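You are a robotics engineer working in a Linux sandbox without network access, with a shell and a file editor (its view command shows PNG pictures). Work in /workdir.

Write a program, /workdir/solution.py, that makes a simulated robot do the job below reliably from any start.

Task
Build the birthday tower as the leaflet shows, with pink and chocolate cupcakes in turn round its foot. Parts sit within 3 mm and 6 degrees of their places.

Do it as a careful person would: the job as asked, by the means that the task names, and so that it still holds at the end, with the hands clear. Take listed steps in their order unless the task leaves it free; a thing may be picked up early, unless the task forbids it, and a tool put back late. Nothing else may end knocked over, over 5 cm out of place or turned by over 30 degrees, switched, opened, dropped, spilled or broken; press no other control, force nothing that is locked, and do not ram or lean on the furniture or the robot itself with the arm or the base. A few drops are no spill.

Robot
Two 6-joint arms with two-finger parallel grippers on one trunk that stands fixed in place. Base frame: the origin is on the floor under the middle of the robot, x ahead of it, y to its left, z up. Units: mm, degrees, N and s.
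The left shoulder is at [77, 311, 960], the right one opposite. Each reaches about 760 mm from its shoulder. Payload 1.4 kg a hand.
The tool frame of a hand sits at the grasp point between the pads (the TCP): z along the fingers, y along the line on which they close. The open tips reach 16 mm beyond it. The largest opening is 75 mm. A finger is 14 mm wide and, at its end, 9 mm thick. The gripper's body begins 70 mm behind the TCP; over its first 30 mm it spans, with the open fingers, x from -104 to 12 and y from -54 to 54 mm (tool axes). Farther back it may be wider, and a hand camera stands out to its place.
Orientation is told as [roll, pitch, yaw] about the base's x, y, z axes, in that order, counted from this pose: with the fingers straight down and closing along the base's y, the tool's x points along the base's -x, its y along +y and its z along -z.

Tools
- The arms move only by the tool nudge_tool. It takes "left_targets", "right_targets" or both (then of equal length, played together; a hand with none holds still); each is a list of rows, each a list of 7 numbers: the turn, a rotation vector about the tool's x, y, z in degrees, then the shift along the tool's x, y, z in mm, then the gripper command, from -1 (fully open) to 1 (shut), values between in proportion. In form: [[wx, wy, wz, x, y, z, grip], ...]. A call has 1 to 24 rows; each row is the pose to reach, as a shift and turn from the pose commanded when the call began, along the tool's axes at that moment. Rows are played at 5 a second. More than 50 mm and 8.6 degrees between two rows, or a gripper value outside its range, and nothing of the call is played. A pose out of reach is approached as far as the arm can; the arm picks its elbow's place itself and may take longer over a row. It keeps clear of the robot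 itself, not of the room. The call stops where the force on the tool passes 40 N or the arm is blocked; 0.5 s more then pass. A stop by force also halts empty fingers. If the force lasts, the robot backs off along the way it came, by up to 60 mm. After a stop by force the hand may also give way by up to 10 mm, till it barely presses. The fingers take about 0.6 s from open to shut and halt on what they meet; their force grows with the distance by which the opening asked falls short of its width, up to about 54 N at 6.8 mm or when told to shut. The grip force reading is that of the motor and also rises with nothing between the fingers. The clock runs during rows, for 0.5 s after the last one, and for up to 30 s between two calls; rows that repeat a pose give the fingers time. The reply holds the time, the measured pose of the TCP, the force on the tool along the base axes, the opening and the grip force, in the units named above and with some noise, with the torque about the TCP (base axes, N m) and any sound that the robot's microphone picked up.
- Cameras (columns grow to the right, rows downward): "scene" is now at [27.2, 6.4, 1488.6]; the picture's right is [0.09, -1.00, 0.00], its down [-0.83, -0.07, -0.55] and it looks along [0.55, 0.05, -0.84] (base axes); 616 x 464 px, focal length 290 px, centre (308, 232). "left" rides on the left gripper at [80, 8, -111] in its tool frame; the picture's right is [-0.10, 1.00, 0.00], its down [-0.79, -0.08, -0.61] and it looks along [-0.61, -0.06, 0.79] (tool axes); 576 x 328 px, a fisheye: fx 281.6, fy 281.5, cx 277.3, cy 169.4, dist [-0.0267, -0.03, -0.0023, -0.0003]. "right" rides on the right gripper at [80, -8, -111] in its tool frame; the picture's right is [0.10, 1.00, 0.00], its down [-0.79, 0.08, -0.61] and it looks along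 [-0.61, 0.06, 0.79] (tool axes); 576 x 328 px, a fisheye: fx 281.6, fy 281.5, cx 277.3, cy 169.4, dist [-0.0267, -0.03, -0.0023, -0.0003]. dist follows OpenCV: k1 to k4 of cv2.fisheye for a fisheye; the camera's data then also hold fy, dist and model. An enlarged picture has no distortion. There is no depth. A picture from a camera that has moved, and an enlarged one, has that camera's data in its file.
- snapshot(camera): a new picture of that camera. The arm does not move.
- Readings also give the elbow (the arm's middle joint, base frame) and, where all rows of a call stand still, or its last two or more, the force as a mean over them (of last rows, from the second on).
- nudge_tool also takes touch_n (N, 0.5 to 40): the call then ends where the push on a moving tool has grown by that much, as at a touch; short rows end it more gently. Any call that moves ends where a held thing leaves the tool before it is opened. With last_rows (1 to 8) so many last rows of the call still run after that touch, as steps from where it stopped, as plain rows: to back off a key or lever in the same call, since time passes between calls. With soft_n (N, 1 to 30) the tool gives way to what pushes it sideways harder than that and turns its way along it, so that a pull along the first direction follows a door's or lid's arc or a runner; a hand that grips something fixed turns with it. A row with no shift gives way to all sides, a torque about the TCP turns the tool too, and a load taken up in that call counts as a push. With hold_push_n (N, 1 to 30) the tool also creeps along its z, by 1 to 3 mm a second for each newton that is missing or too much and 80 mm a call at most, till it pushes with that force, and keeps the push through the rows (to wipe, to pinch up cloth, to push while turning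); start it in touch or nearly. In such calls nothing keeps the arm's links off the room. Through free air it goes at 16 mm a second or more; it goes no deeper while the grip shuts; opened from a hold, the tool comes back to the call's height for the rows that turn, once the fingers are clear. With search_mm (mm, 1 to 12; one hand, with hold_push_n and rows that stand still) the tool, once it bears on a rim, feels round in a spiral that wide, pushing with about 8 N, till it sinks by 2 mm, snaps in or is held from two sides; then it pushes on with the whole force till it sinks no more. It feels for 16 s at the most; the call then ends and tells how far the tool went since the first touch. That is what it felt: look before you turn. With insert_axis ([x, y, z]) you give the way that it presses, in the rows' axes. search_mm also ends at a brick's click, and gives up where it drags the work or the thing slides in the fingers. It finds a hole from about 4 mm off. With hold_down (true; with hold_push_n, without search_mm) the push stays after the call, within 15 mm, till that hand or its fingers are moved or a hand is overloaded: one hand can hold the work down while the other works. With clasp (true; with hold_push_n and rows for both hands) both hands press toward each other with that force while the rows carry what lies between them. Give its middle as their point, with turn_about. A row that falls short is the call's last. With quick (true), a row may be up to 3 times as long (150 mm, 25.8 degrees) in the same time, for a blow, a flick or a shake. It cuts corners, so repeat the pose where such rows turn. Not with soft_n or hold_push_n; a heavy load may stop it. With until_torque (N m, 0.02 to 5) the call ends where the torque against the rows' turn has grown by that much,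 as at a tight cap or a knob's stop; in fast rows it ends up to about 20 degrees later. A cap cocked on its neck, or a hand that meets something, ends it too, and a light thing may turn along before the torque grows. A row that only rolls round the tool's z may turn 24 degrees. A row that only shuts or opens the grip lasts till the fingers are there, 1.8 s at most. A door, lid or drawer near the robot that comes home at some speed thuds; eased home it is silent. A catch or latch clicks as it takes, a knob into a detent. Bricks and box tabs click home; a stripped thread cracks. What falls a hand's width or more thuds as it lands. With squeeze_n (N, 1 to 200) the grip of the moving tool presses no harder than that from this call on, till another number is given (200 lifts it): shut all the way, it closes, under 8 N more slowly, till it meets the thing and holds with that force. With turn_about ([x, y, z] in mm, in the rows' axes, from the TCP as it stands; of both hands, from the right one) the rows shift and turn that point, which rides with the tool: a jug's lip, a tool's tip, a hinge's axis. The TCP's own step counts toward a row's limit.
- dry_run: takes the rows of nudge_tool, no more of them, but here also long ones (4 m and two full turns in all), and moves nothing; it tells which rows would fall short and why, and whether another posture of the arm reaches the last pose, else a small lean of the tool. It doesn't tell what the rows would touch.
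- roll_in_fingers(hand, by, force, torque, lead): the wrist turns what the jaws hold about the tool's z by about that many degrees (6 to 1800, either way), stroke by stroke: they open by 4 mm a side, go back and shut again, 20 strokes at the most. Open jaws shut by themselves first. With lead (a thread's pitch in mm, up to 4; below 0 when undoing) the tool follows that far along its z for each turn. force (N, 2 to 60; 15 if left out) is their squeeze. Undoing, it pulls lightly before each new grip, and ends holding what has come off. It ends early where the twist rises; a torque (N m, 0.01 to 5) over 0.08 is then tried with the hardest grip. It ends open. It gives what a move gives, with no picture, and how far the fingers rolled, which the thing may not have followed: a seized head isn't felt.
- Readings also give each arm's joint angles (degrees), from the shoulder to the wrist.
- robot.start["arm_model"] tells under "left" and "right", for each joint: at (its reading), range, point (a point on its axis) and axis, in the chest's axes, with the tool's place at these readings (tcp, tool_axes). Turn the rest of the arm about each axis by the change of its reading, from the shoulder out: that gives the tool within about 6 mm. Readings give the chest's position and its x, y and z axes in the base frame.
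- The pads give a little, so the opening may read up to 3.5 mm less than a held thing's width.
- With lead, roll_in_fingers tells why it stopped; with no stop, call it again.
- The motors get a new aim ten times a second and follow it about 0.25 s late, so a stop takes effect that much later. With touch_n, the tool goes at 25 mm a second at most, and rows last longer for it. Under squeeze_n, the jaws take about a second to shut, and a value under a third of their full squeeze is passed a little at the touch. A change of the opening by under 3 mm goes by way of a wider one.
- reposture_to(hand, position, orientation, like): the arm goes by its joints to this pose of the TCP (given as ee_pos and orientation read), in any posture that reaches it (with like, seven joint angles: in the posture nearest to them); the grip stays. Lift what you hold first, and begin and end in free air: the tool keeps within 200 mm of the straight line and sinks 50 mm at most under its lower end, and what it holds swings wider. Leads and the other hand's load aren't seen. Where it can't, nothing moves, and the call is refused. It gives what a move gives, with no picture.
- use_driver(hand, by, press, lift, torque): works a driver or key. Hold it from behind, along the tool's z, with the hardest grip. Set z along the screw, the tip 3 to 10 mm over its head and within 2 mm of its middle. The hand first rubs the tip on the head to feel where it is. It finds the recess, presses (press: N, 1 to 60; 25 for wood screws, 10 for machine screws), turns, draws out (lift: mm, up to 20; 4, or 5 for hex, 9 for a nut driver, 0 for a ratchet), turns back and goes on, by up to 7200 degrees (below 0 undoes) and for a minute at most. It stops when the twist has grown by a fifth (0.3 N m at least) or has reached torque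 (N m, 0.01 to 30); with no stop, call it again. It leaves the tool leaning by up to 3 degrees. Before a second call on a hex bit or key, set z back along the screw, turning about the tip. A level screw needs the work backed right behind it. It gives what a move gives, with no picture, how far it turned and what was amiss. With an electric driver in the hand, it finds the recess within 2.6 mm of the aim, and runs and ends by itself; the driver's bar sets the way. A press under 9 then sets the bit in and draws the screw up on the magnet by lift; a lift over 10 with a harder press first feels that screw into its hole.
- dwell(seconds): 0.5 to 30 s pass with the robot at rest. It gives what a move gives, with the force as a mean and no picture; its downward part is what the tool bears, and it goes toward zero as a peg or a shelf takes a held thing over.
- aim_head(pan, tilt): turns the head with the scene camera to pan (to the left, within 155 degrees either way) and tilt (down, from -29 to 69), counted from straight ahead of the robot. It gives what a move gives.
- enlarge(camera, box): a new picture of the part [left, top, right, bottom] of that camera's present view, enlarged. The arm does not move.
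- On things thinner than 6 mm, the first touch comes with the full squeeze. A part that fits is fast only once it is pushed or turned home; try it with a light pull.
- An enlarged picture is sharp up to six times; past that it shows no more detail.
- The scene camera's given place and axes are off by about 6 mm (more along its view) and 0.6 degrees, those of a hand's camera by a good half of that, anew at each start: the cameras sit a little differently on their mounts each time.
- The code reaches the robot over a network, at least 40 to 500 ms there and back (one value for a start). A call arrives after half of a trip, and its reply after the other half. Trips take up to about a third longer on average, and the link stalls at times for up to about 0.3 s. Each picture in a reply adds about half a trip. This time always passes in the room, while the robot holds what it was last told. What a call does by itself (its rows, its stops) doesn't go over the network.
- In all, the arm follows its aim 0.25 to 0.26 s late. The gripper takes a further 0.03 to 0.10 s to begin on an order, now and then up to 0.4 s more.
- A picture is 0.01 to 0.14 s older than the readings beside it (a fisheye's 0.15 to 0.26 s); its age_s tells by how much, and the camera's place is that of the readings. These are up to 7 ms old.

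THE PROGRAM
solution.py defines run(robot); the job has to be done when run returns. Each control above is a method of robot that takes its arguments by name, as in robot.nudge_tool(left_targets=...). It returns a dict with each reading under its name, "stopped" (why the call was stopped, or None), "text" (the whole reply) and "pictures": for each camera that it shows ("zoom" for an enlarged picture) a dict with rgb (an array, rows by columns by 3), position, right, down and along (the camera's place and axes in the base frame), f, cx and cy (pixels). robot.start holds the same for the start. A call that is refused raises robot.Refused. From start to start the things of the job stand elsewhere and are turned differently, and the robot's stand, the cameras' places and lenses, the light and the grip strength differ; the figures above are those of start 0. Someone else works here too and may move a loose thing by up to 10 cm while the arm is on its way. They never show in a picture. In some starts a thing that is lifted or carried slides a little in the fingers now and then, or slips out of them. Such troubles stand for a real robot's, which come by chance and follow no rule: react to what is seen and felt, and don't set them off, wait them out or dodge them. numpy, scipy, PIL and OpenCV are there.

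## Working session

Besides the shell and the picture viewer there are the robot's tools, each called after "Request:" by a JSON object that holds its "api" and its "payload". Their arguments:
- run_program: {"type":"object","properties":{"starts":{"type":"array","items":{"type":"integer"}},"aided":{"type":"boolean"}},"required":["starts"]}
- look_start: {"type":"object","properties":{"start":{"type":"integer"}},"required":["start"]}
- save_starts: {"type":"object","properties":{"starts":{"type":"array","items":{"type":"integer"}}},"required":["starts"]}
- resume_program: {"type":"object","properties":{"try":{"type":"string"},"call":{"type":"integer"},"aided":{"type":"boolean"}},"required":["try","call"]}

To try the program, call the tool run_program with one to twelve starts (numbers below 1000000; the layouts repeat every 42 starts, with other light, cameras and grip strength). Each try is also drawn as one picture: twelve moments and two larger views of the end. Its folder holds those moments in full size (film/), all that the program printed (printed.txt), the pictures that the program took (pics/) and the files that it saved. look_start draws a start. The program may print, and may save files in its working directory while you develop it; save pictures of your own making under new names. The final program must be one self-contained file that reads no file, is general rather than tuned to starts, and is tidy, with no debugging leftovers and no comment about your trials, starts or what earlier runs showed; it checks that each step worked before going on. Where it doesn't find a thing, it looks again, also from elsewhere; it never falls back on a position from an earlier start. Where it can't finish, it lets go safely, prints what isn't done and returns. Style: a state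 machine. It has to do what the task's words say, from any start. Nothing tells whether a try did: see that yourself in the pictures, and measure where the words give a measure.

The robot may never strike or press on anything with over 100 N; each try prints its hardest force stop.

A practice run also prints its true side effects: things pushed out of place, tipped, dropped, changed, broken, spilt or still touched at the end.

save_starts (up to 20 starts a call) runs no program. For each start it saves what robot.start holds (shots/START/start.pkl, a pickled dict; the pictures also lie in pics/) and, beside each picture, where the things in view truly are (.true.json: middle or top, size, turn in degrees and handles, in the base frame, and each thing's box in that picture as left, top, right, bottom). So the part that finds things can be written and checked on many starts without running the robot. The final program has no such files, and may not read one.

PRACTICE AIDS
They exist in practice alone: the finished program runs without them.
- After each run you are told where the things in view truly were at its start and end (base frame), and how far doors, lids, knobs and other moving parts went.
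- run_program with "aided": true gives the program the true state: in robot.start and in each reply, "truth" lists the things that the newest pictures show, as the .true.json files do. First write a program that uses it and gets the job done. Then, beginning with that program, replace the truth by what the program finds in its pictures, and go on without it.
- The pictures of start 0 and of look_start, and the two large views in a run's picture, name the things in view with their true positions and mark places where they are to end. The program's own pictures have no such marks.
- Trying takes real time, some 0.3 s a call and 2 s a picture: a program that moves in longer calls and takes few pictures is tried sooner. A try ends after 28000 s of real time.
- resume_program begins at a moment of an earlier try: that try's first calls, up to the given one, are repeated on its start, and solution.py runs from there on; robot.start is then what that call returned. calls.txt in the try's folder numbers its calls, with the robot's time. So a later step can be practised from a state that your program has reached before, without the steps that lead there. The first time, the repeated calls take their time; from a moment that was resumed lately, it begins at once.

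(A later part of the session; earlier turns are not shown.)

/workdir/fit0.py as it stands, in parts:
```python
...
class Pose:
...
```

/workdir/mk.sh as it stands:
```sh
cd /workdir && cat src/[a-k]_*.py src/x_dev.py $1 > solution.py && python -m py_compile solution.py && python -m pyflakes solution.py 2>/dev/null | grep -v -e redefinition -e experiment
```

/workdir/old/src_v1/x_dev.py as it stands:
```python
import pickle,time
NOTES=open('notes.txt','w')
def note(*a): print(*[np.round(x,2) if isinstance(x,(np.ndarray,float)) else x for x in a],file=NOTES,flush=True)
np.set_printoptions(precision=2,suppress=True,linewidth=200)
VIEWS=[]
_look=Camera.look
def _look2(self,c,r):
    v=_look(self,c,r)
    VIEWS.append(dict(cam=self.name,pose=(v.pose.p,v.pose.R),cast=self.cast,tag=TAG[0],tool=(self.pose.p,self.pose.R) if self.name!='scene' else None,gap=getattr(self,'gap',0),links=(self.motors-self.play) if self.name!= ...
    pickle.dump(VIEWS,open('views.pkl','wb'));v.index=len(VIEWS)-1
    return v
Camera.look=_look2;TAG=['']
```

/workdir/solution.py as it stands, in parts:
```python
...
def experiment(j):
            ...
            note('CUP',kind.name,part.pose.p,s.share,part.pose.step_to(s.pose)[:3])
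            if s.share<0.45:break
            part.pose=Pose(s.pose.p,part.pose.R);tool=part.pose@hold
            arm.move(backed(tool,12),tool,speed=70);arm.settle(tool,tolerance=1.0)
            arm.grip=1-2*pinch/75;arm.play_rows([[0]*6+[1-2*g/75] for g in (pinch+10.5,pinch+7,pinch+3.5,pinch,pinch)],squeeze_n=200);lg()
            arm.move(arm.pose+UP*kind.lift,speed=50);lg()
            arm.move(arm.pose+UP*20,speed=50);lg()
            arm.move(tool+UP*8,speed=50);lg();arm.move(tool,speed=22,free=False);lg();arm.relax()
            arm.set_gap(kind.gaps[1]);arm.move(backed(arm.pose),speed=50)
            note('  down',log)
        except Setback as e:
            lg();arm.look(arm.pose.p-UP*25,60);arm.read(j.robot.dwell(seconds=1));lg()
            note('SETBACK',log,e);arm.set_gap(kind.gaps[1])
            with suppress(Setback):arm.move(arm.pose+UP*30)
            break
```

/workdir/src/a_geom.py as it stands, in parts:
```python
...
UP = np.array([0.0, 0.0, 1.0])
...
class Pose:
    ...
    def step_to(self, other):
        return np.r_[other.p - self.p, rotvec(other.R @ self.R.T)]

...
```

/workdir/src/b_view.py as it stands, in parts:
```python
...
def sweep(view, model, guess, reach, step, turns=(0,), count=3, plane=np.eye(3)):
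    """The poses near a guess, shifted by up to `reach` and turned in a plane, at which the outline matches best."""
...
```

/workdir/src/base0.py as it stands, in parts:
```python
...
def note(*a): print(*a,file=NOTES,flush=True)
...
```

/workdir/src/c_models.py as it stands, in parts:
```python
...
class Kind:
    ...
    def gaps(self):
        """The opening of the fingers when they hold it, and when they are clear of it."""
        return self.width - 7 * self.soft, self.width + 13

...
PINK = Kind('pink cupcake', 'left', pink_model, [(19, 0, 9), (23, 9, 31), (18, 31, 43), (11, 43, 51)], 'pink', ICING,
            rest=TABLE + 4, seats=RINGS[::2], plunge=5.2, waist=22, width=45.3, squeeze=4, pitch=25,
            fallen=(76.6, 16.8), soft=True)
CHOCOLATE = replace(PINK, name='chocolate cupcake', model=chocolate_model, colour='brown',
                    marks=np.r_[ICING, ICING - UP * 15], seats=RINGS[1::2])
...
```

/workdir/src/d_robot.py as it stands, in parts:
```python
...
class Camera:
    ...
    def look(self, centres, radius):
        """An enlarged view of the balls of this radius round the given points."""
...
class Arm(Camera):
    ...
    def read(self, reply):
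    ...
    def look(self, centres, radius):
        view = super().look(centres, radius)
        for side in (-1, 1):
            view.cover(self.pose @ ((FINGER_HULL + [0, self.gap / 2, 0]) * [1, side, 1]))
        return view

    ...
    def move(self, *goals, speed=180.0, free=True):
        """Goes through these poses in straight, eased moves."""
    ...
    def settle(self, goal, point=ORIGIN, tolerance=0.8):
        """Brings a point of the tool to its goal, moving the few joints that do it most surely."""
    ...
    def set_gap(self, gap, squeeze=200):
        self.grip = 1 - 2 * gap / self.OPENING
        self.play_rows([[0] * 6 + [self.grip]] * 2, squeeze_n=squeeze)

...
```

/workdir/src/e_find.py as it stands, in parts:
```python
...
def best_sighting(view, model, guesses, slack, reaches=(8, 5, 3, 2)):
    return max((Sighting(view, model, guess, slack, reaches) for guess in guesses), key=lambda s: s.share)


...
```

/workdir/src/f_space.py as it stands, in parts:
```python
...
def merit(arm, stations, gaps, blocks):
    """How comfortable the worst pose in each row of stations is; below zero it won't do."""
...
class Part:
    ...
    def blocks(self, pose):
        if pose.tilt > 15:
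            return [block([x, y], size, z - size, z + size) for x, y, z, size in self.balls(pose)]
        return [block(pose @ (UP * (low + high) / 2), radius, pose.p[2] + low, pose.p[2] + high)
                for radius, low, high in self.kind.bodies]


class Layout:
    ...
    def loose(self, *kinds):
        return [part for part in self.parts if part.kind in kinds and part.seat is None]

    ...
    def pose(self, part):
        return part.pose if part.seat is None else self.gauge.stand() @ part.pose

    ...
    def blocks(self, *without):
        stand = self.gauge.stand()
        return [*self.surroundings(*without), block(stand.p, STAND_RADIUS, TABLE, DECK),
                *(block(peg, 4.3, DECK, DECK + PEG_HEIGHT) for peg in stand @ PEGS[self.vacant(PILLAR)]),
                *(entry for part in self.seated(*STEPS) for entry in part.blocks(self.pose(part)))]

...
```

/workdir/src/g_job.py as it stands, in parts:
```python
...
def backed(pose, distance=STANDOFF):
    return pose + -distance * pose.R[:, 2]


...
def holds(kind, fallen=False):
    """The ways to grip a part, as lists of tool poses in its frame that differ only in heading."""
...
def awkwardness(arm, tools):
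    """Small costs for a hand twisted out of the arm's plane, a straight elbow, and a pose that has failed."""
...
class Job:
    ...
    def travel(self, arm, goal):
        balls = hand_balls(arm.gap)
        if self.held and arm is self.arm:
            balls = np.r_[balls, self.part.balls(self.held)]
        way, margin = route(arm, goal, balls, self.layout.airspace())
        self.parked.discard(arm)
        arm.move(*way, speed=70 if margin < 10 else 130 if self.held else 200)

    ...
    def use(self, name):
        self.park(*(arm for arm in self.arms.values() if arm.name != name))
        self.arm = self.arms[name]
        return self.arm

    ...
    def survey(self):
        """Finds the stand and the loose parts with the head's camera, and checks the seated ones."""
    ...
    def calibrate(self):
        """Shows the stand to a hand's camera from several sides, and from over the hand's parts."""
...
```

```bash
cd /workdir; cat > src/x_sq.py <<'EOF'
WAYS={'0/4':[(0,4)],'0/3':[(0,3)],'0/2':[(0,2)],'0/1':[(0,1)],'38/200':[(38,200)],'38/4':[(38,4)],'38/7':[(38,7)],'37/2':[(37,2)]}
TRIALS=240
def experiment(j):
    st=j.survey;j.arms['right'].calibrated=True;first=True
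    st=j.survey();j.calibrate();j.survey()
    arm=j.use('left');L=j.layout;dents={k:0 for k in WAYS};n=0;ways=cycle(WAYS)
    for part in sorted(L.loose(PINK,CHOCOLATE),key=lambda p:p.pose.p[0]):
        kind=part.kind
        if n>=TRIALS or min(dents.values())>=2:break
        try:
            fam=holds(kind)[1];tools=[part.pose@h for h in fam]
            pick=merit(arm,[[t,backed(t),t+UP*kind.lift] for t in tools],kind.gaps,L.blocks(part))-awkwardness(arm,tools)
            hold=fam[pick.argmax()]
            arm.set_gap(kind.gaps[1]);j.travel(arm,backed(part.pose@hold))
            view=arm.look(part.pose@kind.middle,70)
            s=best_sighting(view,kind.model,sweep(view,kind.model,part.pose,22,2,(0,)),[8,8,3,0.3,0.3,10])
            note('CUP',kind.name,part.pose.p,s.share,part.pose.step_to(s.pose)[:3])
            if s.share<0.45:continue
            part.pose=Pose(s.pose.p,part.pose.R);tool=part.pose@hold
            arm.move(backed(tool,12),tool,speed=70);arm.settle(tool,tolerance=1.0)
            for rep in range(64):
                if n>=TRIALS or min(dents.values())>=2:break
                w=next(k for k in ways if dents[k]<2);n+=1;log=[];t0=CALLS[1]
                def lg():log.extend((round(arm.gap,1),round(arm.squeeze,1)))
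                for g,sq in WAYS[w]:arm.set_gap(g,sq);lg()
                t=CALLS[1]-t0
                arm.read(j.robot.dwell(seconds=2));lg()
                dent=arm.gap+arm.squeeze/0.9<39.8
                note('TRY',w,'%.1f'%t,*log,'DENT'*int(dent))
                arm.set_gap(kind.gaps[1])
                if dent:dents[w]+=1;break
            arm.move(backed(arm.pose),speed=50)
        except Setback as e:
            note('SETBACK',e);arm.set_gap(kind.gaps[1])
            with suppress(Setback):arm.move(arm.pose+UP*30)
EOF
cat > tmp/sq.py <<'EOF'
import sys,numpy as np,collections
for d in sys.argv[1:]:
    R=collections.defaultdict(list);print(d)
    for l in open(d+'/notes.txt'):
        p=l.split()
        if len(p)>3 and p[2]=='TRY':R[p[3]].append((float(p[4]),[float(x) for x in p[5:] if x!='DENT'],'DENT' in l))
        if 'SETBACK' in l:print(l.strip()[:120])
    for w,r in R.items():
        ok=[x for x in r if not x[2]] or r;g=np.array([x[1][-2] for x in ok]);f=np.array([x[1][-1] for x in ok])
        print('  %-10s n=%3d t=%.1f gap'%(w,len(r),np.mean([x[0] for x in r])),np.percentile(g,[0,10,50,90,100]).round(1),'F',np.percentile(f,[0,50,100]).round(1),'late',sum(abs(x[1][-4]-x[1][-2])>1 for x in ok),'DENTS',[x[1] for x in r if x[2]])
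EOF
sh mk.sh src/x_sq.py; echo
```

```text
(no output)
```

Request:
{"api": "run_program", "payload": {"starts": [9,43,45]}}

```text
start 9: the program ran to its end; ended at 765 s after 402 calls; force stops 0; side effects: tw cupcake0 broken; tw cupcake1 broken; tw cupcake2 broken; tw cupcake3 broken; tw cupcake4 broken; tw cupcake5 broken; picture: runs/048_start9/film.png
truly, at the start (base frame, mm): blue tower stand middle [563.0, -50.0, 759.0], turned 8.0 degrees; pink cupcake middle [455.0, 315.0, 769.0], turned 79.0 degrees; chocolate cupcake middle [450.0, 226.0, 769.0], turned -31.0 degrees; pink cupcake middle [537.0, 208.0, 769.0], turned 86.0 degrees; chocolate cupcake middle [543.0, 305.0, 769.0], turned 78.0 degrees; pink cupcake middle [623.0, 298.0, 769.0], turned 82.0 degrees; chocolate cupcake middle [612.0, 198.0, 769.0], turned -133.0 degrees; pink cupcake middle [699.0, 264.0, 769.0], turned -86.0 degrees; chocolate cupcake middle [688.0, 187.0, 769.0], turned -39.0 degrees; gold pillar middle [499.0, -249.0, 809.0], turned -78.0 degrees; striped candle middle [450.0, -260.0, 786.0], turned -78.0 degrees; gold pillar middle [509.0, -296.0, 809.0], turned -78.0 degrees; striped candle middle [460.0, -307.0, 786.0], turned -78.0 degrees; gold pillar middle [519.0, -343.0, 809.0], turned -78.0 degrees; striped candle middle [470.0, -354.0, 786.0], turned -78.0 degrees; gold pillar middle [529.0, -390.0, 809.0], turned -78.0 degrees
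truly, at the end (base frame, mm): blue tower stand middle [563.0, -50.0, 759.0], turned 8.0 degrees; pink cupcake middle [456.0, 315.0, 769.0], turned 78.0 degrees; chocolate cupcake middle [485.0, 266.0, 769.0], turned -30.0 degrees; pink cupcake middle [538.0, 208.0, 769.0], turned 87.0 degrees; chocolate cupcake middle [543.0, 307.0, 769.0], turned 79.0 degrees; pink cupcake middle [623.0, 296.0, 769.0], turned 80.0 degrees; chocolate cupcake middle [613.0, 198.0, 769.0], turned -134.0 degrees; pink cupcake middle [699.0, 264.0, 769.0], turned -86.0 degrees; chocolate cupcake middle [687.0, 187.0, 769.0], turned -39.0 degrees; gold pillar middle [499.0, -249.0, 809.0], turned -78.0 degrees; striped candle middle [450.0, -260.0, 786.0], turned -78.0 degrees; gold pillar middle [509.0, -296.0, 809.0], turned -78.0 degrees; striped candle middle [460.0, -307.0, 786.0], turned -78.0 degrees; gold pillar middle [519.0, -343.0, 809.0], turned -78.0 degrees; striped candle middle [470.0, -354.0, 786.0], turned -78.0 degrees; gold pillar middle [529.0, -390.0, 809.0], turned -78.0 degrees

start 43: the program ran to its end; ended at 1576 s after 793 calls; force stops 0; side effects: tw cupcake0 broken; tw cupcake1 broken; tw cupcake2 broken; tw cupcake3 broken; tw cupcake5 broken; picture: runs/048_start43/film.png
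truly, at the start (base frame, mm): blue tower stand middle [373.0, -45.0, 759.0], turned -13.0 degrees; pink cupcake middle [317.0, 284.0, 769.0], turned -3.0 degrees; chocolate cupcake middle [313.0, 206.0, 769.0], turned 44.0 degrees; pink cupcake middle [389.0, 202.0, 769.0], turned 91.0 degrees; chocolate cupcake middle [393.0, 279.0, 769.0], turned 138.0 degrees; pink cupcake middle [469.0, 275.0, 769.0], turned -175.0 degrees; chocolate cupcake middle [459.0, 172.0, 769.0], turned -101.0 degrees; pink cupcake middle [549.0, 288.0, 769.0], turned 37.0 degrees; chocolate cupcake middle [541.0, 193.0, 769.0], turned -34.0 degrees; gold pillar middle [366.0, -261.0, 809.0], turned -100.0 degrees; striped candle middle [317.0, -252.0, 786.0], turned -100.0 degrees; gold pillar middle [358.0, -308.0, 809.0], turned -100.0 degrees; striped candle middle [309.0, -300.0, 786.0], turned -100.0 degrees; gold pillar middle [350.0, -355.0, 809.0], turned -100.0 degrees; striped candle middle [301.0, -347.0, 786.0], turned -100.0 degrees; gold pillar middle [342.0, -403.0, 809.0], turned -100.0 degrees
truly, at the end (base frame, mm): blue tower stand middle [373.0, -45.0, 759.0], turned -13.0 degrees; pink cupcake middle [319.0, 285.0, 769.0], turned -3.0 degrees; chocolate cupcake middle [314.0, 206.0, 769.0], turned 43.0 degrees; pink cupcake middle [388.0, 202.0, 769.0], turned 90.0 degrees; chocolate cupcake middle [394.0, 278.0, 769.0], turned 138.0 degrees; pink cupcake middle [469.0, 276.0, 769.0], turned -174.0 degrees; chocolate cupcake middle [460.0, 174.0, 769.0], turned -100.0 degrees; pink cupcake middle [549.0, 288.0, 769.0], turned 37.0 degrees; chocolate cupcake middle [543.0, 192.0, 769.0], turned -33.0 degrees; gold pillar middle [366.0, -261.0, 809.0],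 turned -100.0 degrees; striped candle middle [317.0, -252.0, 786.0], turned -100.0 degrees; gold pillar middle [358.0, -308.0, 809.0], turned -100.0 degrees; striped candle middle [309.0, -300.0, 786.0], turned -100.0 degrees; gold pillar middle [350.0, -355.0, 809.0], turned -100.0 degrees; striped candle middle [301.0, -347.0, 786.0], turned -100.0 degrees; gold pillar middle [342.0, -403.0, 809.0], turned -100.0 degrees

start 45: the program ran to its end; ended at 797 s after 425 calls; force stops 0; side effects: tw cupcake0 broken; tw cupcake1 broken; tw cupcake2 broken; tw cupcake3 broken; tw cupcake4 broken; tw cupcake5 broken; picture: runs/048_start45/film.png
truly, at the start (base frame, mm): blue tower stand middle [496.0, -82.0, 759.0], turned 86.0 degrees; pink cupcake middle [378.0, 236.0, 769.0], turned 150.0 degrees; chocolate cupcake middle [410.0, 138.0, 769.0], turned 52.0 degrees; pink cupcake middle [486.0, 144.0, 769.0], turned 99.0 degrees; chocolate cupcake middle [480.0, 222.0, 769.0], turned 146.0 degrees; pink cupcake middle [555.0, 228.0, 769.0], turned -167.0 degrees; chocolate cupcake middle [563.0, 125.0, 769.0], turned -156.0 degrees; pink cupcake middle [639.0, 247.0, 769.0], turned -56.0 degrees; chocolate cupcake middle [641.0, 132.0, 769.0], turned -178.0 degrees; gold pillar middle [406.0, -294.0, 809.0], turned -94.0 degrees; striped candle middle [356.0, -291.0, 786.0], turned -94.0 degrees; gold pillar middle [403.0, -342.0, 809.0], turned -94.0 degrees; striped candle middle [353.0, -338.0, 786.0], turned -94.0 degrees; gold pillar middle [399.0, -390.0, 809.0], turned -94.0 degrees; striped candle middle [349.0, -386.0, 786.0], turned -94.0 degrees; gold pillar middle [396.0, -438.0, 809.0], turned -94.0 degrees
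truly, at the end (base frame, mm): blue tower stand middle [496.0, -82.0, 759.0], turned 86.0 degrees; pink cupcake middle [378.0, 237.0, 769.0], turned 151.0 degrees; chocolate cupcake middle [414.0, 141.0, 769.0], turned 53.0 degrees; pink cupcake middle [489.0, 146.0, 769.0], turned 100.0 degrees; chocolate cupcake middle [480.0, 224.0, 769.0], turned 147.0 degrees; pink cupcake middle [555.0, 232.0, 769.0], turned -167.0 degrees; chocolate cupcake middle [564.0, 128.0, 769.0], turned -156.0 degrees; pink cupcake middle [639.0, 249.0, 769.0], turned -50.0 degrees; chocolate cupcake middle [642.0, 137.0, 769.0], turned -177.0 degrees; gold pillar middle [406.0, -294.0, 809.0], turned -94.0 degrees; striped candle middle [356.0, -291.0, 786.0], turned -94.0 degrees; gold pillar middle [403.0, -342.0, 809.0], turned -94.0 degrees; striped candle middle [353.0, -338.0, 786.0], turned -94.0 degrees; gold pillar middle [399.0, -390.0, 809.0], turned -94.0 degrees; striped candle middle [349.0, -386.0, 786.0], turned -94.0 degrees; gold pillar middle [396.0, -438.0, 809.0], turned -94.0 degrees
```

```bash
cd /workdir; python tmp/sq.py runs/048_start*
```

```text
runs/048_start43
  0/4        n= 37 t=2.1 gap [36.4 37.1 39.5 39.8 40. ] F [2.1 3.1 6. ] late 8 DENTS []
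  0/3        n= 37 t=2.0 gap [37.6 39.1 39.7 40.2 41. ] F [1.6 2.8 4.9] late 2 DENTS []
  0/2        n= 37 t=2.1 gap [33.7 38.2 39.6 41.4 41.9] F [1.  2.8 6.2] late 7 DENTS []
  0/1        n= 37 t=2.1 gap [40.2 40.4 42.  43.6 44. ] F [0.5 1.2 3. ] late 0 DENTS []
  38/200     n=  9 t=1.5 gap [38.1 38.2 38.5 38.7 38.8] F [2.8 3.9 4.2] late 3 DENTS [[38.2, 0.0, 38.3, 1.0], [38.3, 0.3, 38.2, 0.9]]
  38/4       n= 36 t=2.1 gap [38.  38.5 39.4 39.8 40.1] F [1.9 3.  3.9] late 5 DENTS [[40.1, 2.1, 38.1, 0.3]]
  38/7       n= 11 t=2.2 gap [38.3 38.4 38.6 38.9 39. ] F [3.1 3.6 4.1] late 1 DENTS [[37.7, 11.5, 37.8, 1.1], [37.6, 2.1, 37.6, 1.8]]
  37/2       n= 36 t=2.1 gap [38.3 38.4 40.  41.4 41.7] F [1.5 2.6 3.9] late 0 DENTS []
runs/048_start45
423 794 SETBACK the left arm finds no clear way
  0/4        n= 17 t=1.9 gap [34.9 36.2 39.2 40.1 40.3] F [2.5 2.8 6.4] late 3 DENTS []
  0/3        n= 17 t=1.9 gap [36.2 38.1 39.5 40.2 41.6] F [1.7 2.8 3.7] late 1 DENTS []
  0/2        n= 17 t=2.4 gap [36.1 37.2 38.9 40.2 41.6] F [1.3 3.4 4.5] late 2 DENTS [[37.5, 1.2, 33.2, 5.5]]
  0/1        n= 17 t=2.0 gap [37.8 40.4 42.5 43.4 43.6] F [0.3 1.1 4.7] late 1 DENTS []
  38/200     n=  5 t=1.3 gap [38.1 38.1 38.3 38.6 38.7] F [3.6 3.7 4.1] late 0 DENTS [[38.0, 0.0, 38.1, 1.1], [38.5, 0.4, 38.4, 0.9]]
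  38/4       n= 17 t=2.0 gap [37.6 38.4 39.2 40.  40.4] F [1.4 2.9 3.2] late 2 DENTS [[38.5, 7.2, 38.1, 1.2]]
  38/7       n= 10 t=2.2 gap [36.3 36.4 38.7 38.8 38.9] F [3.1 3.5 6.2] late 4 DENTS [[39.6, 5.2, 38.5, 0.9], [38.2, 11.1, 38.2, 1.0]]
  37/2       n= 16 t=2.2 gap [37.8 38.4 39.8 40.4 41.3] F [1.  2.6 4.2] late 2 DENTS [[36.3, 4.2, 37.0, 1.4]]
runs/048_start9
397 758 SETBACK the left arm finds no clear way
400 762 SETBACK the left arm finds no clear way
  0/4        n= 15 t=2.0 gap [35.4 37.  39.1 39.7 39.8] F [2.2 3.  6.6] late 2 DENTS []
  0/3        n= 15 t=2.0 gap [37.8 38.1 39.4 39.8 40.5] F [1.9 2.7 3.7] late 1 DENTS []
  0/2        n= 15 t=2.2 gap [36.  37.9 38.9 40.2 41.6] F [1.9 2.6 4.4] late 2 DENTS []
  0/1        n=  6 t=2.2 gap [35.3 37.1 42.  43.2 43.4] F [0.5 1.5 4.9] late 1 DENTS [[36.8, 14.7, 31.2, 3.2], [37.5, 10.4, 30.8, 2.7]]
  38/200     n= 15 t=1.3 gap [31.3 37.2 38.2 38.6 40.9] F [ 0.5  4.  14.9] late 6 DENTS [[38.6, 0.1, 37.6, 0.9], [37.3, 4.1, 38.0, 0.5]]
  38/4       n= 14 t=2.1 gap [37.6 38.7 39.2 39.8 39.9] F [2.4 3.  3.6] late 3 DENTS [[37.7, 1.0, 37.7, 1.0]]
  38/7       n= 14 t=2.1 gap [38.  38.  38.4 38.7 38.8] F [2.2 3.3 4.5] late 3 DENTS [[37.2, 9.9, 38.0, 0.1]]
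  37/2       n= 14 t=2.4 gap [37.4 38.  38.7 39.5 40.1] F [2.2 3.2 4.5] late 3 DENTS []
```

```bash
cd /workdir; for w in 0/3 0/4 0/2; do echo == $w; cat runs/048_start*/notes.txt | grep "TRY $w " | awk '{printf "%s:%s/%s>%s/%s  ", $5,$6,$7,$8,$9} NR%8==0{print ""}'; echo; done; for r in 031 037 039 043 044; do echo -n "$r: "; python - <<EOF
import glob,numpy as np
g=[]
for f in glob.glob('/workdir/runs/${r}_start*/notes.txt'):
    for l in open(f):
        p=l.split()
        if len(p)>3 and p[2]=='held':
            try:x=float(p[-1])
            except: continue
            if 25<x<46:g.append(x)
g=np.sort(g);print(len(g),g[:14],np.percentile(g,[25,50,75]) if len(g) else '')
EOF
done; grep -h "squeeze=" runs/031_start9/solution.py runs/037_start9/solution.py runs/039_start9/solution.py | grep -i "waist=2[0-9]"
```

```text
== 0/3
2.1:39.3/2.8>39.3/3.2  2.1:39.8/2.6>39.8/2.8  2.0:39.4/2.6>39.4/2.5  1.9:40.9/4.4>40.5/2.1  1.8:41.8/1.9>37.6/4.9  2.1:39.4/3.0>39.3/2.3  2.1:39.1/3.1>38.9/2.6  2.1:38.9/3.5>39.1/2.8  
2.1:40.0/2.2>40.0/1.8  1.9:42.1/9.3>39.1/3.5  2.0:39.9/3.2>39.8/2.6  1.9:40.1/2.4>40.1/2.4  2.5:38.9/3.3>38.8/3.6  1.9:39.6/2.4>39.6/2.6  2.4:41.0/1.9>41.0/1.6  1.9:39.7/2.3>39.7/2.7  
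2.1:39.6/3.3>40.0/3.0  2.1:39.3/3.5>39.3/3.0  2.1:39.8/2.6>39.8/2.8  2.0:39.7/2.7>39.7/3.4  2.0:39.6/2.4>40.0/2.6  1.8:39.9/3.0>39.9/2.4  2.1:39.1/2.9>39.1/3.0  2.1:40.0/3.0>40.0/3.4  
2.0:39.6/2.5>39.4/2.9  2.0:39.3/2.9>39.8/2.7  2.1:39.1/2.8>39.1/3.8  2.0:40.0/2.2>40.0/2.8  1.9:40.2/2.3>40.2/2.8  2.1:39.2/3.5>39.2/3.3  2.0:40.2/2.2>40.3/2.5  2.1:39.7/3.0>39.0/2.5  
2.0:39.7/4.1>39.4/3.1  2.1:39.5/3.5>39.3/2.4  2.1:39.7/4.0>39.6/3.1  1.9:40.3/4.5>40.2/2.4  1.9:40.4/4.1>40.0/1.9  1.9:39.5/3.5>39.4/3.0  1.7:42.1/1.3>38.6/3.7  1.9:39.7/4.1>39.4/2.8  
1.9:39.5/5.0>38.7/3.1  2.0:40.3/4.9>39.6/2.7  1.8:41.6/2.2>41.6/1.7  2.0:39.8/3.3>39.7/2.9  1.9:39.6/3.4>39.3/2.8  1.9:39.8/3.7>39.5/3.2  1.8:40.5/4.3>40.1/2.3  1.9:39.8/2.9>39.4/2.4  
1.9:39.1/2.2>39.6/2.4  1.8:40.7/4.7>40.0/2.2  1.8:40.3/5.5>39.7/3.2  2.0:40.4/3.2>40.4/2.0  2.4:36.4/4.8>36.2/3.6  2.1:37.7/4.2>37.3/2.6  2.1:38.9/3.1>38.9/2.6  2.3:37.8/4.2>37.8/3.7  
2.6:37.8/2.6>37.8/2.7  1.9:39.0/3.4>39.0/2.6  2.0:39.2/3.8>39.2/2.5  2.0:38.6/2.7>38.6/3.3  2.0:40.7/2.1>40.5/2.3  2.0:39.8/3.3>39.9/2.9  2.0:40.0/4.0>39.7/2.9  1.9:41.0/10.5>39.5/3.1  
1.9:39.6/4.5>39.3/2.8  2.0:39.2/2.9>39.4/2.3  2.0:39.5/3.6>39.4/3.5  2.0:39.6/2.0>39.6/2.4  1.8:39.8/3.3>39.6/1.9  
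== 0/4
2.1:39.5/2.3>39.5/2.8  2.1:39.2/2.4>39.7/3.0  2.1:39.3/3.0>39.4/3.2  2.1:39.8/2.6>39.7/3.2  1.9:40.3/3.5>39.8/2.2  2.4:38.5/3.1>38.5/3.2  2.1:39.0/2.8>39.0/2.9  2.1:38.8/2.6>38.8/2.6  
2.1:39.5/2.5>36.4/5.8  2.1:39.5/5.0>39.3/4.0  2.0:39.9/3.2>39.8/2.7  2.1:39.5/3.5>39.5/2.1  2.1:39.5/3.4>39.5/3.2  1.8:40.1/3.0>39.8/2.9  2.1:39.3/2.9>39.4/2.4  1.9:40.3/2.0>36.9/5.4  
2.1:39.6/2.5>39.4/3.0  2.8:37.3/5.8>37.3/5.5  2.1:39.5/2.8>39.7/2.8  2.1:39.6/2.6>39.6/2.6  2.1:39.7/3.0>39.6/3.0  1.9:40.3/2.6>37.1/5.2  2.0:40.0/2.1>37.2/5.5  2.1:39.4/2.6>39.5/2.8  
2.2:40.7/2.2>37.2/5.4  2.1:39.8/2.6>39.8/3.2  1.9:40.0/3.1>40.0/3.1  2.0:39.7/2.8>39.5/3.3  2.1:39.5/3.0>39.6/3.3  2.0:39.1/3.4>39.0/3.1  2.0:39.6/3.3>39.6/3.0  2.1:39.5/2.9>39.5/3.1  
2.0:39.4/2.8>39.4/2.9  2.1:39.7/2.2>39.7/2.9  1.9:40.1/3.6>36.8/6.0  1.9:40.2/3.0>37.0/4.7  2.1:40.5/2.4>37.4/4.6  1.9:39.1/2.8>39.0/2.5  1.9:39.2/2.6>39.2/2.8  2.0:39.5/2.7>39.4/3.2  
2.0:39.2/3.0>39.2/2.5  1.9:40.3/2.4>40.3/2.5  1.9:40.1/2.9>40.1/3.3  1.9:39.2/3.6>39.2/3.6  2.0:39.5/3.4>39.5/2.5  1.9:39.1/2.9>39.1/2.5  1.9:39.4/3.1>39.4/3.0  2.1:39.1/3.6>38.8/3.1  
2.0:39.1/2.3>35.5/5.9  1.7:40.5/4.0>40.1/2.7  1.9:40.5/1.9>36.7/6.4  1.7:40.0/5.2>39.9/2.6  1.8:40.5/2.8>34.9/5.1  2.0:37.9/5.4>37.6/2.7  2.0:38.9/3.2>38.9/3.1  2.0:39.0/2.7>35.4/6.6  
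2.2:36.7/3.4>37.0/3.0  2.0:39.1/3.1>39.1/2.5  2.0:39.4/3.6>39.1/3.3  2.0:38.8/2.8>38.8/3.0  1.9:39.8/3.5>39.8/2.9  2.1:39.8/2.6>39.8/2.8  2.0:39.6/2.4>39.3/3.0  2.6:39.2/4.7>39.2/3.7  
2.0:39.5/3.6>39.5/2.2  2.2:38.4/3.4>38.4/3.2  2.0:39.3/2.3>39.3/3.1  2.0:39.1/3.1>39.1/2.8  1.7:39.9/2.6>37.0/5.1  
== 0/2
2.1:41.4/1.7>41.4/1.6  2.1:39.3/3.3>39.5/2.4  2.1:39.2/3.0>39.6/2.9  1.9:43.1/0.8>39.1/4.3  1.9:43.2/0.7>39.6/2.9  2.1:41.0/2.1>40.9/1.0  2.3:40.2/2.3>40.1/2.2  2.6:37.9/4.2>37.9/3.9  
2.6:38.7/2.9>38.7/2.7  1.9:42.0/1.5>41.9/1.6  2.6:41.0/14.8>33.7/6.2  1.9:42.1/9.8>39.5/3.4  1.9:41.3/1.6>41.3/1.8  2.1:40.0/3.7>39.4/3.3  1.8:40.2/5.0>40.1/3.2  2.1:39.6/3.0>39.6/2.8  
2.5:40.5/3.9>40.1/2.8  1.8:41.8/9.8>39.4/3.0  2.1:39.4/3.1>39.4/3.6  1.8:40.5/3.1>40.1/2.6  2.1:40.2/2.9>40.3/2.5  1.8:41.2/1.9>41.2/1.9  1.9:41.7/1.6>41.7/1.5  2.0:39.8/3.1>39.5/3.7  
2.0:40.0/2.0>40.0/2.2  2.0:39.7/3.2>39.7/2.6  1.9:41.4/0.9>41.4/2.1  2.1:39.8/2.7>39.8/2.9  1.8:41.4/1.9>41.4/1.8  1.9:41.2/7.1>39.4/2.8  2.1:39.9/2.4>39.9/2.4  2.7:38.3/3.3>38.3/3.6  
2.8:38.8/3.6>38.8/3.6  3.0:38.6/4.1>38.4/2.8  2.7:38.0/3.6>38.0/3.6  1.8:41.5/2.0>41.3/1.6  1.9:42.6/1.1>37.9/4.2  2.3:39.1/3.3>39.1/2.9  2.5:38.6/3.1>38.6/3.2  2.6:38.0/3.5>38.0/3.8  
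2.6:37.5/1.2>33.2/5.5  2.2:39.1/4.4>39.0/3.2  2.5:39.6/3.9>39.2/3.5  2.6:39.0/3.4>39.0/3.4  2.0:41.1/2.2>41.1/1.4  2.5:38.5/4.1>38.5/4.2  1.7:42.6/1.3>37.8/4.2  2.8:41.6/1.2>41.6/1.3  
2.0:39.1/3.4>39.0/2.0  2.6:38.8/3.7>38.8/4.0  2.5:39.1/3.3>39.1/3.4  2.4:38.8/3.6>38.8/3.3  2.0:40.7/1.1>36.5/3.6  2.7:36.8/4.9>36.1/4.5  2.0:39.8/4.2>39.6/2.1  2.4:38.3/3.6>38.3/2.6  
2.0:39.9/1.3>36.0/4.1  2.6:38.0/3.2>38.0/3.8  2.7:37.9/3.6>37.9/4.4  2.2:40.2/2.2>40.3/1.9  2.2:43.1/0.7>38.9/3.5  2.5:39.1/5.0>38.7/3.4  2.5:38.7/5.5>38.8/3.8  1.8:41.7/2.6>41.6/2.0  
2.7:39.0/5.9>38.1/3.8  2.0:40.0/2.9>39.9/2.4  2.0:39.6/3.2>39.0/2.4  1.9:39.7/3.1>39.8/2.5  1.8:40.3/3.5>40.1/2.2  
031: 85 [34.3 35.3 35.5 35.6 35.6 36.  36.1 36.2 36.2 36.3 36.6 36.8 36.9 36.9] [38.2 39.2 39.6]
037: 82 [34.9 35.1 35.4 35.8 35.8 36.  36.  36.1 36.2 36.2 36.2 36.5 36.5 36.5] [37.825 39.2   39.6  ]
039: 0 [] 
043: 65 [35.8 36.3 36.3 36.4 36.4 36.5 36.6 36.9 37.2 37.2 37.5 37.5 37.6 37.8] [38.1 39.3 39.5]
044: 68 [34.5 34.8 35.7 35.7 35.9 35.9 35.9 36.  36.2 36.2 36.3 36.4 36.9 36.9] [37.175 38.95  39.5  ]
            rest=TABLE + 4, seats=RINGS[::2], plunge=5.2, waist=22, width=45.3, squeeze=4, pitch=25, soft=True)
            rest=TABLE + 4, seats=RINGS[::2], plunge=5.2, waist=22, width=45.3, squeeze=4, pitch=25, soft=True)
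```

```bash
cd /workdir; sed -i "s|^WAYS=.*|WAYS={'0/4>2':[(0,4),(0,2)],'0/4>1':[(0,4),(0,1)],'0/3.4':[(0,3.4)],'0/3>2':[(0,3),(0,2)],'0/5>2.5':[(0,5),(0,2.5)]}|; s/^TRIALS=.*/TRIALS=150/; s/range(64)/range(50)/" src/x_sq.py; sh mk.sh src/x_sq.py
```

```text
(no output)
```

Request:
{"api": "run_program", "payload": {"starts": [9,45]}}

```text
start 9: the program ran to its end; ended at 1119 s after 632 calls; force stops 0; side effects: tw cupcake0 broken; tw cupcake3 broken; tw cupcake5 broken; picture: runs/049_start9/film.png
truly, at the start (base frame, mm): blue tower stand middle [563.0, -50.0, 759.0], turned 8.0 degrees; pink cupcake middle [455.0, 315.0, 769.0], turned 79.0 degrees; chocolate cupcake middle [450.0, 226.0, 769.0], turned -31.0 degrees; pink cupcake middle [537.0, 208.0, 769.0], turned 86.0 degrees; chocolate cupcake middle [543.0, 305.0, 769.0], turned 78.0 degrees; pink cupcake middle [623.0, 298.0, 769.0], turned 82.0 degrees; chocolate cupcake middle [612.0, 198.0, 769.0], turned -133.0 degrees; pink cupcake middle [699.0, 264.0, 769.0], turned -86.0 degrees; chocolate cupcake middle [688.0, 187.0, 769.0], turned -39.0 degrees; gold pillar middle [499.0, -249.0, 809.0], turned -78.0 degrees; striped candle middle [450.0, -260.0, 786.0], turned -78.0 degrees; gold pillar middle [509.0, -296.0, 809.0], turned -78.0 degrees; striped candle middle [460.0, -307.0, 786.0], turned -78.0 degrees; gold pillar middle [519.0, -343.0, 809.0], turned -78.0 degrees; striped candle middle [470.0, -354.0, 786.0], turned -78.0 degrees; gold pillar middle [529.0, -390.0, 809.0], turned -78.0 degrees
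truly, at the end (base frame, mm): blue tower stand middle [563.0, -50.0, 759.0], turned 8.0 degrees; pink cupcake middle [457.0, 323.0, 769.0], turned 76.0 degrees; chocolate cupcake middle [448.0, 241.0, 769.0], turned -34.0 degrees; pink cupcake middle [535.0, 220.0, 769.0], turned 86.0 degrees; chocolate cupcake middle [545.0, 311.0, 769.0], turned 77.0 degrees; pink cupcake middle [625.0, 308.0, 769.0], turned 78.0 degrees; chocolate cupcake middle [613.0, 208.0, 769.0], turned -137.0 degrees; pink cupcake middle [698.0, 270.0, 769.0], turned -89.0 degrees; chocolate cupcake middle [684.0, 193.0, 769.0], turned -42.0 degrees; gold pillar middle [499.0, -249.0, 809.0], turned -78.0 degrees; striped candle middle [450.0, -260.0, 786.0], turned -78.0 degrees; gold pillar middle [509.0, -296.0, 809.0], turned -78.0 degrees; striped candle middle [460.0, -307.0, 786.0], turned -78.0 degrees; gold pillar middle [519.0, -343.0, 809.0], turned -78.0 degrees; striped candle middle [470.0, -354.0, 786.0], turned -78.0 degrees; gold pillar middle [529.0, -390.0, 809.0], turned -78.0 degrees

start 45: the program ran to its end; ended at 1061 s after 623 calls; force stops 0; side effects: tw cupcake0 broken; tw cupcake1 broken; picture: runs/049_start45/film.png
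truly, at the start (base frame, mm): blue tower stand middle [496.0, -82.0, 759.0], turned 86.0 degrees; pink cupcake middle [378.0, 236.0, 769.0], turned 150.0 degrees; chocolate cupcake middle [410.0, 138.0, 769.0], turned 52.0 degrees; pink cupcake middle [486.0, 144.0, 769.0], turned 99.0 degrees; chocolate cupcake middle [480.0, 222.0, 769.0], turned 146.0 degrees; pink cupcake middle [555.0, 228.0, 769.0], turned -167.0 degrees; chocolate cupcake middle [563.0, 125.0, 769.0], turned -156.0 degrees; pink cupcake middle [639.0, 247.0, 769.0], turned -56.0 degrees; chocolate cupcake middle [641.0, 132.0, 769.0], turned -178.0 degrees; gold pillar middle [406.0, -294.0, 809.0], turned -94.0 degrees; striped candle middle [356.0, -291.0, 786.0], turned -94.0 degrees; gold pillar middle [403.0, -342.0, 809.0], turned -94.0 degrees; striped candle middle [353.0, -338.0, 786.0], turned -94.0 degrees; gold pillar middle [399.0, -390.0, 809.0], turned -94.0 degrees; striped candle middle [349.0, -386.0, 786.0], turned -94.0 degrees; gold pillar middle [396.0, -438.0, 809.0], turned -94.0 degrees
truly, at the end (base frame, mm): blue tower stand middle [496.0, -82.0, 759.0], turned 86.0 degrees; pink cupcake middle [378.0, 237.0, 769.0], turned 151.0 degrees; chocolate cupcake middle [414.0, 137.0, 769.0], turned 52.0 degrees; pink cupcake middle [487.0, 139.0, 769.0], turned 99.0 degrees; chocolate cupcake middle [482.0, 220.0, 769.0], turned 146.0 degrees; pink cupcake middle [556.0, 228.0, 769.0], turned -167.0 degrees; chocolate cupcake middle [563.0, 125.0, 769.0], turned -156.0 degrees; pink cupcake middle [639.0, 247.0, 769.0], turned -56.0 degrees; chocolate cupcake middle [641.0, 132.0, 769.0], turned -178.0 degrees; gold pillar middle [406.0, -294.0, 809.0], turned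 -94.0 degrees; striped candle middle [356.0, -291.0, 786.0], turned -94.0 degrees; gold pillar middle [403.0, -342.0, 809.0], turned -94.0 degrees; striped candle middle [353.0, -338.0, 786.0], turned -94.0 degrees; gold pillar middle [399.0, -390.0, 809.0], turned -94.0 degrees; striped candle middle [349.0, -386.0, 786.0], turned -94.0 degrees; gold pillar middle [396.0, -438.0, 809.0], turned -94.0 degrees
```

```bash
cd /workdir; python tmp/sq.py runs/049_start*; for w in '0/4>2' '0/4>1' '0/3>2'; do echo == $w; cat runs/049_start*/notes.txt | grep "TRY $w " | awk '{printf "%s:%s/%s>%s>%s/%s  ", $5,$6,$7,$8,$10,$11} NR%7==0{print ""}'; echo; done;
```

```text
runs/049_start45
  0/4>2      n= 30 t=2.9 gap [36.7 37.1 39.4 39.9 41. ] F [2.  2.8 5.5] late 0 DENTS [[33.9, 1.9, 32.8, 5.3, 32.8, 6.0]]
  0/4>1      n= 30 t=2.9 gap [29.6 36.5 39.4 39.8 40.5] F [ 2.2  3.2 10.2] late 1 DENTS []
  0/3.4      n= 30 t=1.9 gap [35.  37.7 39.5 40.1 40.4] F [1.5 2.8 6.4] late 6 DENTS [[33.3, 3.0, 33.4, 2.6]]
  0/3>2      n= 30 t=2.9 gap [36.4 38.6 39.6 40.8 41.7] F [1.1 2.7 4. ] late 0 DENTS []
  0/5>2.5    n= 30 t=3.0 gap [35.2 36.3 38.7 39.9 40.2] F [2.4 3.2 6.3] late 0 DENTS []
runs/049_start9
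  0/4>2      n=  7 t=3.1 gap [36.3 36.4 36.7 37.5 38. ] F [3.2 3.6 4.3] late 0 DENTS [[35.9, 5.1, 35.6, 4.0, 35.6, 3.1], [39.7, 2.5, 33.0, 8.9, 31.6, 5.4]]
  0/4>1      n= 38 t=3.1 gap [33.8 36.6 38.6 39.5 39.8] F [2.  2.9 6. ] late 1 DENTS []
  0/3.4      n= 38 t=2.0 gap [33.2 36.6 38.9 39.7 40.4] F [1.8 2.8 6.6] late 7 DENTS []
  0/3>2      n= 29 t=3.1 gap [35.1 36.8 38.8 40.3 40.3] F [1.8 2.9 5.3] late 0 DENTS [[36.9, 2.9, 36.5, 2.2, 36.5, 2.6], [40.2, 1.9, 33.5, 10.3, 33.3, 5.6]]
  0/5>2.5    n= 38 t=3.1 gap [33.8 36.1 37.2 38.9 39.5] F [2.3 3.8 6.6] late 0 DENTS []
== 0/4>2
2.9:39.7/2.1>39.7>39.7/2.3  3.1:38.4/11.2>37.2>37.2/5.5  2.9:39.2/2.3>39.2>39.2/2.5  2.9:39.9/2.4>37.1>37.1/4.7  2.9:39.4/3.2>39.3>39.3/2.4  2.9:39.2/3.1>39.2>39.2/3.0  2.9:39.4/3.0>39.4>39.4/2.5  
2.9:38.9/3.3>39.0>39.0/2.6  2.9:39.9/10.8>38.0>38.0/3.6  2.9:39.3/2.9>39.3>39.3/2.5  3.1:36.8/4.4>36.7>36.7/3.9  2.9:37.5/4.1>37.6>37.6/3.6  3.0:37.5/5.6>36.8>36.8/3.8  2.9:39.8/13.0>36.9>36.9/3.9  
4.4:33.9/1.9>32.8>32.8/6.0  2.9:39.7/3.7>39.5>39.5/2.8  2.7:41.2/10.3>39.4>39.4/3.6  2.9:39.8/2.8>39.8>39.8/2.8  2.9:39.6/3.1>39.6>39.6/3.1  2.9:39.6/3.4>39.7>39.7/3.5  2.7:40.8/2.6>41.0>41.0/2.0  
2.7:40.2/3.4>40.0>40.0/3.1  2.9:40.1/3.3>39.9>39.9/2.6  2.7:40.1/3.5>40.0>40.0/2.8  2.9:39.9/3.0>39.9>39.9/2.2  2.9:39.7/3.9>39.4>39.4/2.5  3.0:39.9/3.2>39.8>39.8/3.0  2.9:39.9/5.4>39.5>39.5/2.8  
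2.9:39.5/3.7>39.4>39.4/2.9  2.9:39.7/3.2>39.7>39.7/2.7  2.8:40.1/7.8>38.0>38.0/3.6  3.0:37.9/9.5>36.5>36.5/3.7  3.1:38.2/12.2>36.3>36.3/3.4  3.2:36.8/3.9>36.8>36.8/3.2  3.0:37.8/11.2>36.7>36.7/4.3  
3.2:35.9/5.1>35.6>35.6/3.1  3.6:39.7/2.5>33.0>31.6/5.4  
== 0/4>1
2.9:39.6/3.5>39.6>39.6/2.4  2.9:39.1/3.1>38.9>39.3/3.3  2.9:40.7/9.0>38.6>38.6/3.7  2.9:39.0/2.4>39.0>39.0/3.0  3.1:38.7/11.1>36.8>36.8/5.1  2.9:39.0/2.6>39.0>39.0/2.5  2.6:40.4/7.0>37.9>37.9/3.8  
2.9:39.8/2.3>36.6>29.6/10.2  2.9:38.8/4.0>38.5>38.5/2.9  2.9:38.9/2.8>38.9>38.9/2.7  3.3:36.9/4.0>37.0>37.0/3.6  2.9:39.9/1.5>36.4>36.4/4.5  3.1:36.9/5.5>36.4>36.4/4.1  2.9:39.5/12.6>36.5>36.5/4.2  
2.9:40.6/2.1>40.5>40.5/2.2  3.1:39.3/3.8>39.5>39.5/3.2  2.9:39.7/2.9>39.7>39.7/2.7  2.7:40.7/9.2>39.2>39.2/3.2  2.9:39.5/4.4>39.4>39.4/3.3  2.9:39.7/3.1>39.7>39.7/2.4  2.9:39.7/4.3>39.6>39.6/3.1  
2.7:41.0/9.7>39.4>39.5/3.2  2.7:40.3/4.2>39.8>39.8/2.8  2.9:39.7/3.7>39.4>39.4/3.3  2.7:42.6/7.9>39.6>39.6/3.2  2.9:39.9/2.8>39.8>39.8/2.4  2.7:40.1/3.3>39.9>39.9/2.7  2.9:39.6/3.1>39.6>39.6/3.5  
2.9:40.1/4.0>40.0>40.0/2.9  2.9:40.1/3.6>39.8>39.8/2.6  2.8:39.4/3.0>39.8>39.8/2.4  3.2:37.1/2.9>37.1>37.1/2.8  3.2:37.6/3.2>37.3>37.3/3.4  3.0:37.8/10.1>36.5>36.5/4.0  3.0:38.0/3.2>37.5>37.5/2.8  
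3.0:39.6/3.4>39.1>39.1/2.0  3.0:39.8/2.4>39.8>39.8/2.3  2.9:39.6/2.8>39.6>39.6/2.6  2.8:40.0/7.4>38.3>38.3/3.7  3.0:39.2/2.9>39.3>39.3/2.8  3.0:39.4/3.2>39.4>39.4/2.4  3.0:39.1/3.0>39.1>39.1/3.0  
3.0:39.9/11.1>38.5>38.5/3.3  2.8:40.6/7.6>38.5>38.5/3.5  3.0:39.3/3.0>39.3>39.3/2.7  3.6:40.0/2.2>34.7>35.2/5.1  3.0:37.3/3.0>37.3>37.3/2.7  3.0:36.9/3.3>36.9>36.9/3.3  3.4:38.5/8.9>36.5>36.5/3.9  
3.6:39.6/2.5>35.3>33.8/6.0  3.3:39.3/3.7>39.4>39.4/2.9  3.0:40.0/3.2>39.2>39.2/3.2  3.0:39.6/3.3>39.5>39.5/2.7  3.1:39.7/3.1>39.6>39.6/2.7  3.1:39.2/8.7>36.6>36.6/3.5  3.4:38.3/3.6>38.0>38.0/2.7  
3.0:38.2/6.4>37.7>37.7/2.8  3.0:40.1/7.8>36.9>36.9/3.3  3.2:37.4/4.6>37.1>37.1/3.1  3.0:39.1/3.3>39.2>39.2/2.3  3.0:38.9/3.2>38.9>38.9/3.5  3.0:39.2/2.8>39.2>39.2/2.1  3.2:38.6/3.2>38.6>38.6/2.9  
3.0:38.7/3.0>39.0>39.0/2.9  3.2:38.3/3.8>38.4>38.4/3.2  2.8:40.2/9.5>38.1>38.1/4.1  3.0:38.6/2.6>38.6>38.6/2.7  3.0:39.0/2.2>39.0>39.0/3.0  
== 0/3>2
2.9:39.4/3.2>39.1>39.1/3.0  3.3:40.8/1.4>40.8>40.8/2.1  2.9:39.5/3.6>39.3>39.3/3.1  2.9:39.9/3.2>39.6>39.6/2.5  2.9:40.3/2.5>40.0>40.0/2.4  2.9:38.9/3.3>38.6>38.6/2.8  2.9:39.0/3.8>39.1>39.1/2.9  
2.9:39.2/2.2>38.8>39.1/2.9  2.9:39.2/2.4>39.3>39.3/2.2  3.0:39.3/2.5>39.3>39.3/2.0  2.9:38.9/1.9>38.9>38.9/1.9  2.8:38.9/8.5>36.4>36.4/4.0  2.9:39.0/2.6>39.0>39.0/2.2  2.9:38.1/4.5>37.5>37.5/2.8  
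2.7:40.6/3.1>40.8>40.8/2.1  2.9:40.1/3.9>39.4>39.4/2.6  2.9:40.2/5.7>39.7>39.7/3.2  2.7:40.6/4.9>39.7>39.7/1.9  2.9:40.1/4.6>39.5>39.5/3.3  2.6:41.4/2.4>41.3>41.3/1.1  2.9:39.9/3.3>39.9>39.9/3.2  
2.7:40.7/5.2>40.0>40.0/2.2  2.6:40.2/3.8>39.7>39.7/2.4  2.7:40.7/5.9>40.2>40.2/2.9  2.9:40.1/3.7>40.1>40.1/3.5  2.9:40.5/4.1>40.4>40.4/2.8  2.7:41.7/9.2>39.6>39.6/2.8  2.9:40.3/4.1>39.9>39.9/3.4  
2.7:41.8/2.1>41.7>41.7/2.1  2.9:38.9/4.0>38.4>38.4/2.5  3.0:39.0/2.7>38.8>38.8/2.9  3.0:39.1/11.4>36.7>36.7/3.5  3.2:37.0/4.2>37.1>37.1/2.8  3.2:37.2/4.2>37.0>37.0/3.4  3.0:38.4/6.6>37.2>37.2/3.0  
3.0:39.4/2.0>39.4>39.4/1.8  3.0:39.3/2.5>39.3>39.3/3.7  3.0:39.1/2.4>39.1>39.1/3.1  3.0:39.6/2.1>40.3>40.3/2.5  3.0:39.2/3.1>39.2>39.2/3.1  3.0:39.6/2.0>39.6>39.6/2.4  3.0:39.9/2.5>39.9>39.9/2.1  
3.0:40.0/2.1>39.8>39.8/2.2  3.1:39.0/3.5>39.2>39.2/2.9  3.2:40.3/1.7>40.3>40.3/2.3  3.0:39.5/11.8>36.9>36.9/3.4  3.2:36.7/4.3>36.7>36.7/3.6  3.0:37.5/4.5>37.4>37.4/2.9  3.0:39.2/3.4>38.7>38.7/2.8  
3.0:36.9/2.9>36.5>36.5/2.6  3.0:39.6/2.9>39.7>39.7/3.1  3.0:40.1/2.9>40.3>40.3/2.0  3.4:40.5/4.1>40.3>40.3/2.1  4.2:38.3/3.0>35.1>35.1/5.3  3.0:38.9/3.6>38.7>38.7/2.7  3.0:37.6/4.4>37.6>37.6/2.8  
3.0:38.8/2.6>38.4>38.4/2.1  3.0:38.1/7.4>37.2>37.2/3.4  3.3:40.2/1.9>33.5>33.3/5.6  
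```

```bash
cd /workdir; python - <<'EOF'
s=open('src/x_sq.py').read()
import re
s=re.sub(r"WAYS=.*","WAYS={f'{g}:{q}':[(g,200),(0,q)] for g in (46.5,47.5,48.5,49.5,50.5,56.5,57.5,58.5,59.5) for q in (3,)}",s,1)
s=s.replace("                arm.set_gap(kind.gaps[1])\n                if dent","                if dent").replace("            arm.move(backed(arm.pose),speed=50)\n        except","            arm.set_gap(kind.gaps[1]);arm.move(backed(arm.pose),speed=50)\n        except")
s=s.replace("TRIALS=150","TRIALS=108").replace("range(50)","range(27)")
open('src/x_sq.py','w').write(s)
EOF
sh mk.sh src/x_sq.py
```

```text
<stdin>:3: DeprecationWarning: 'count' is passed as positional argument
```

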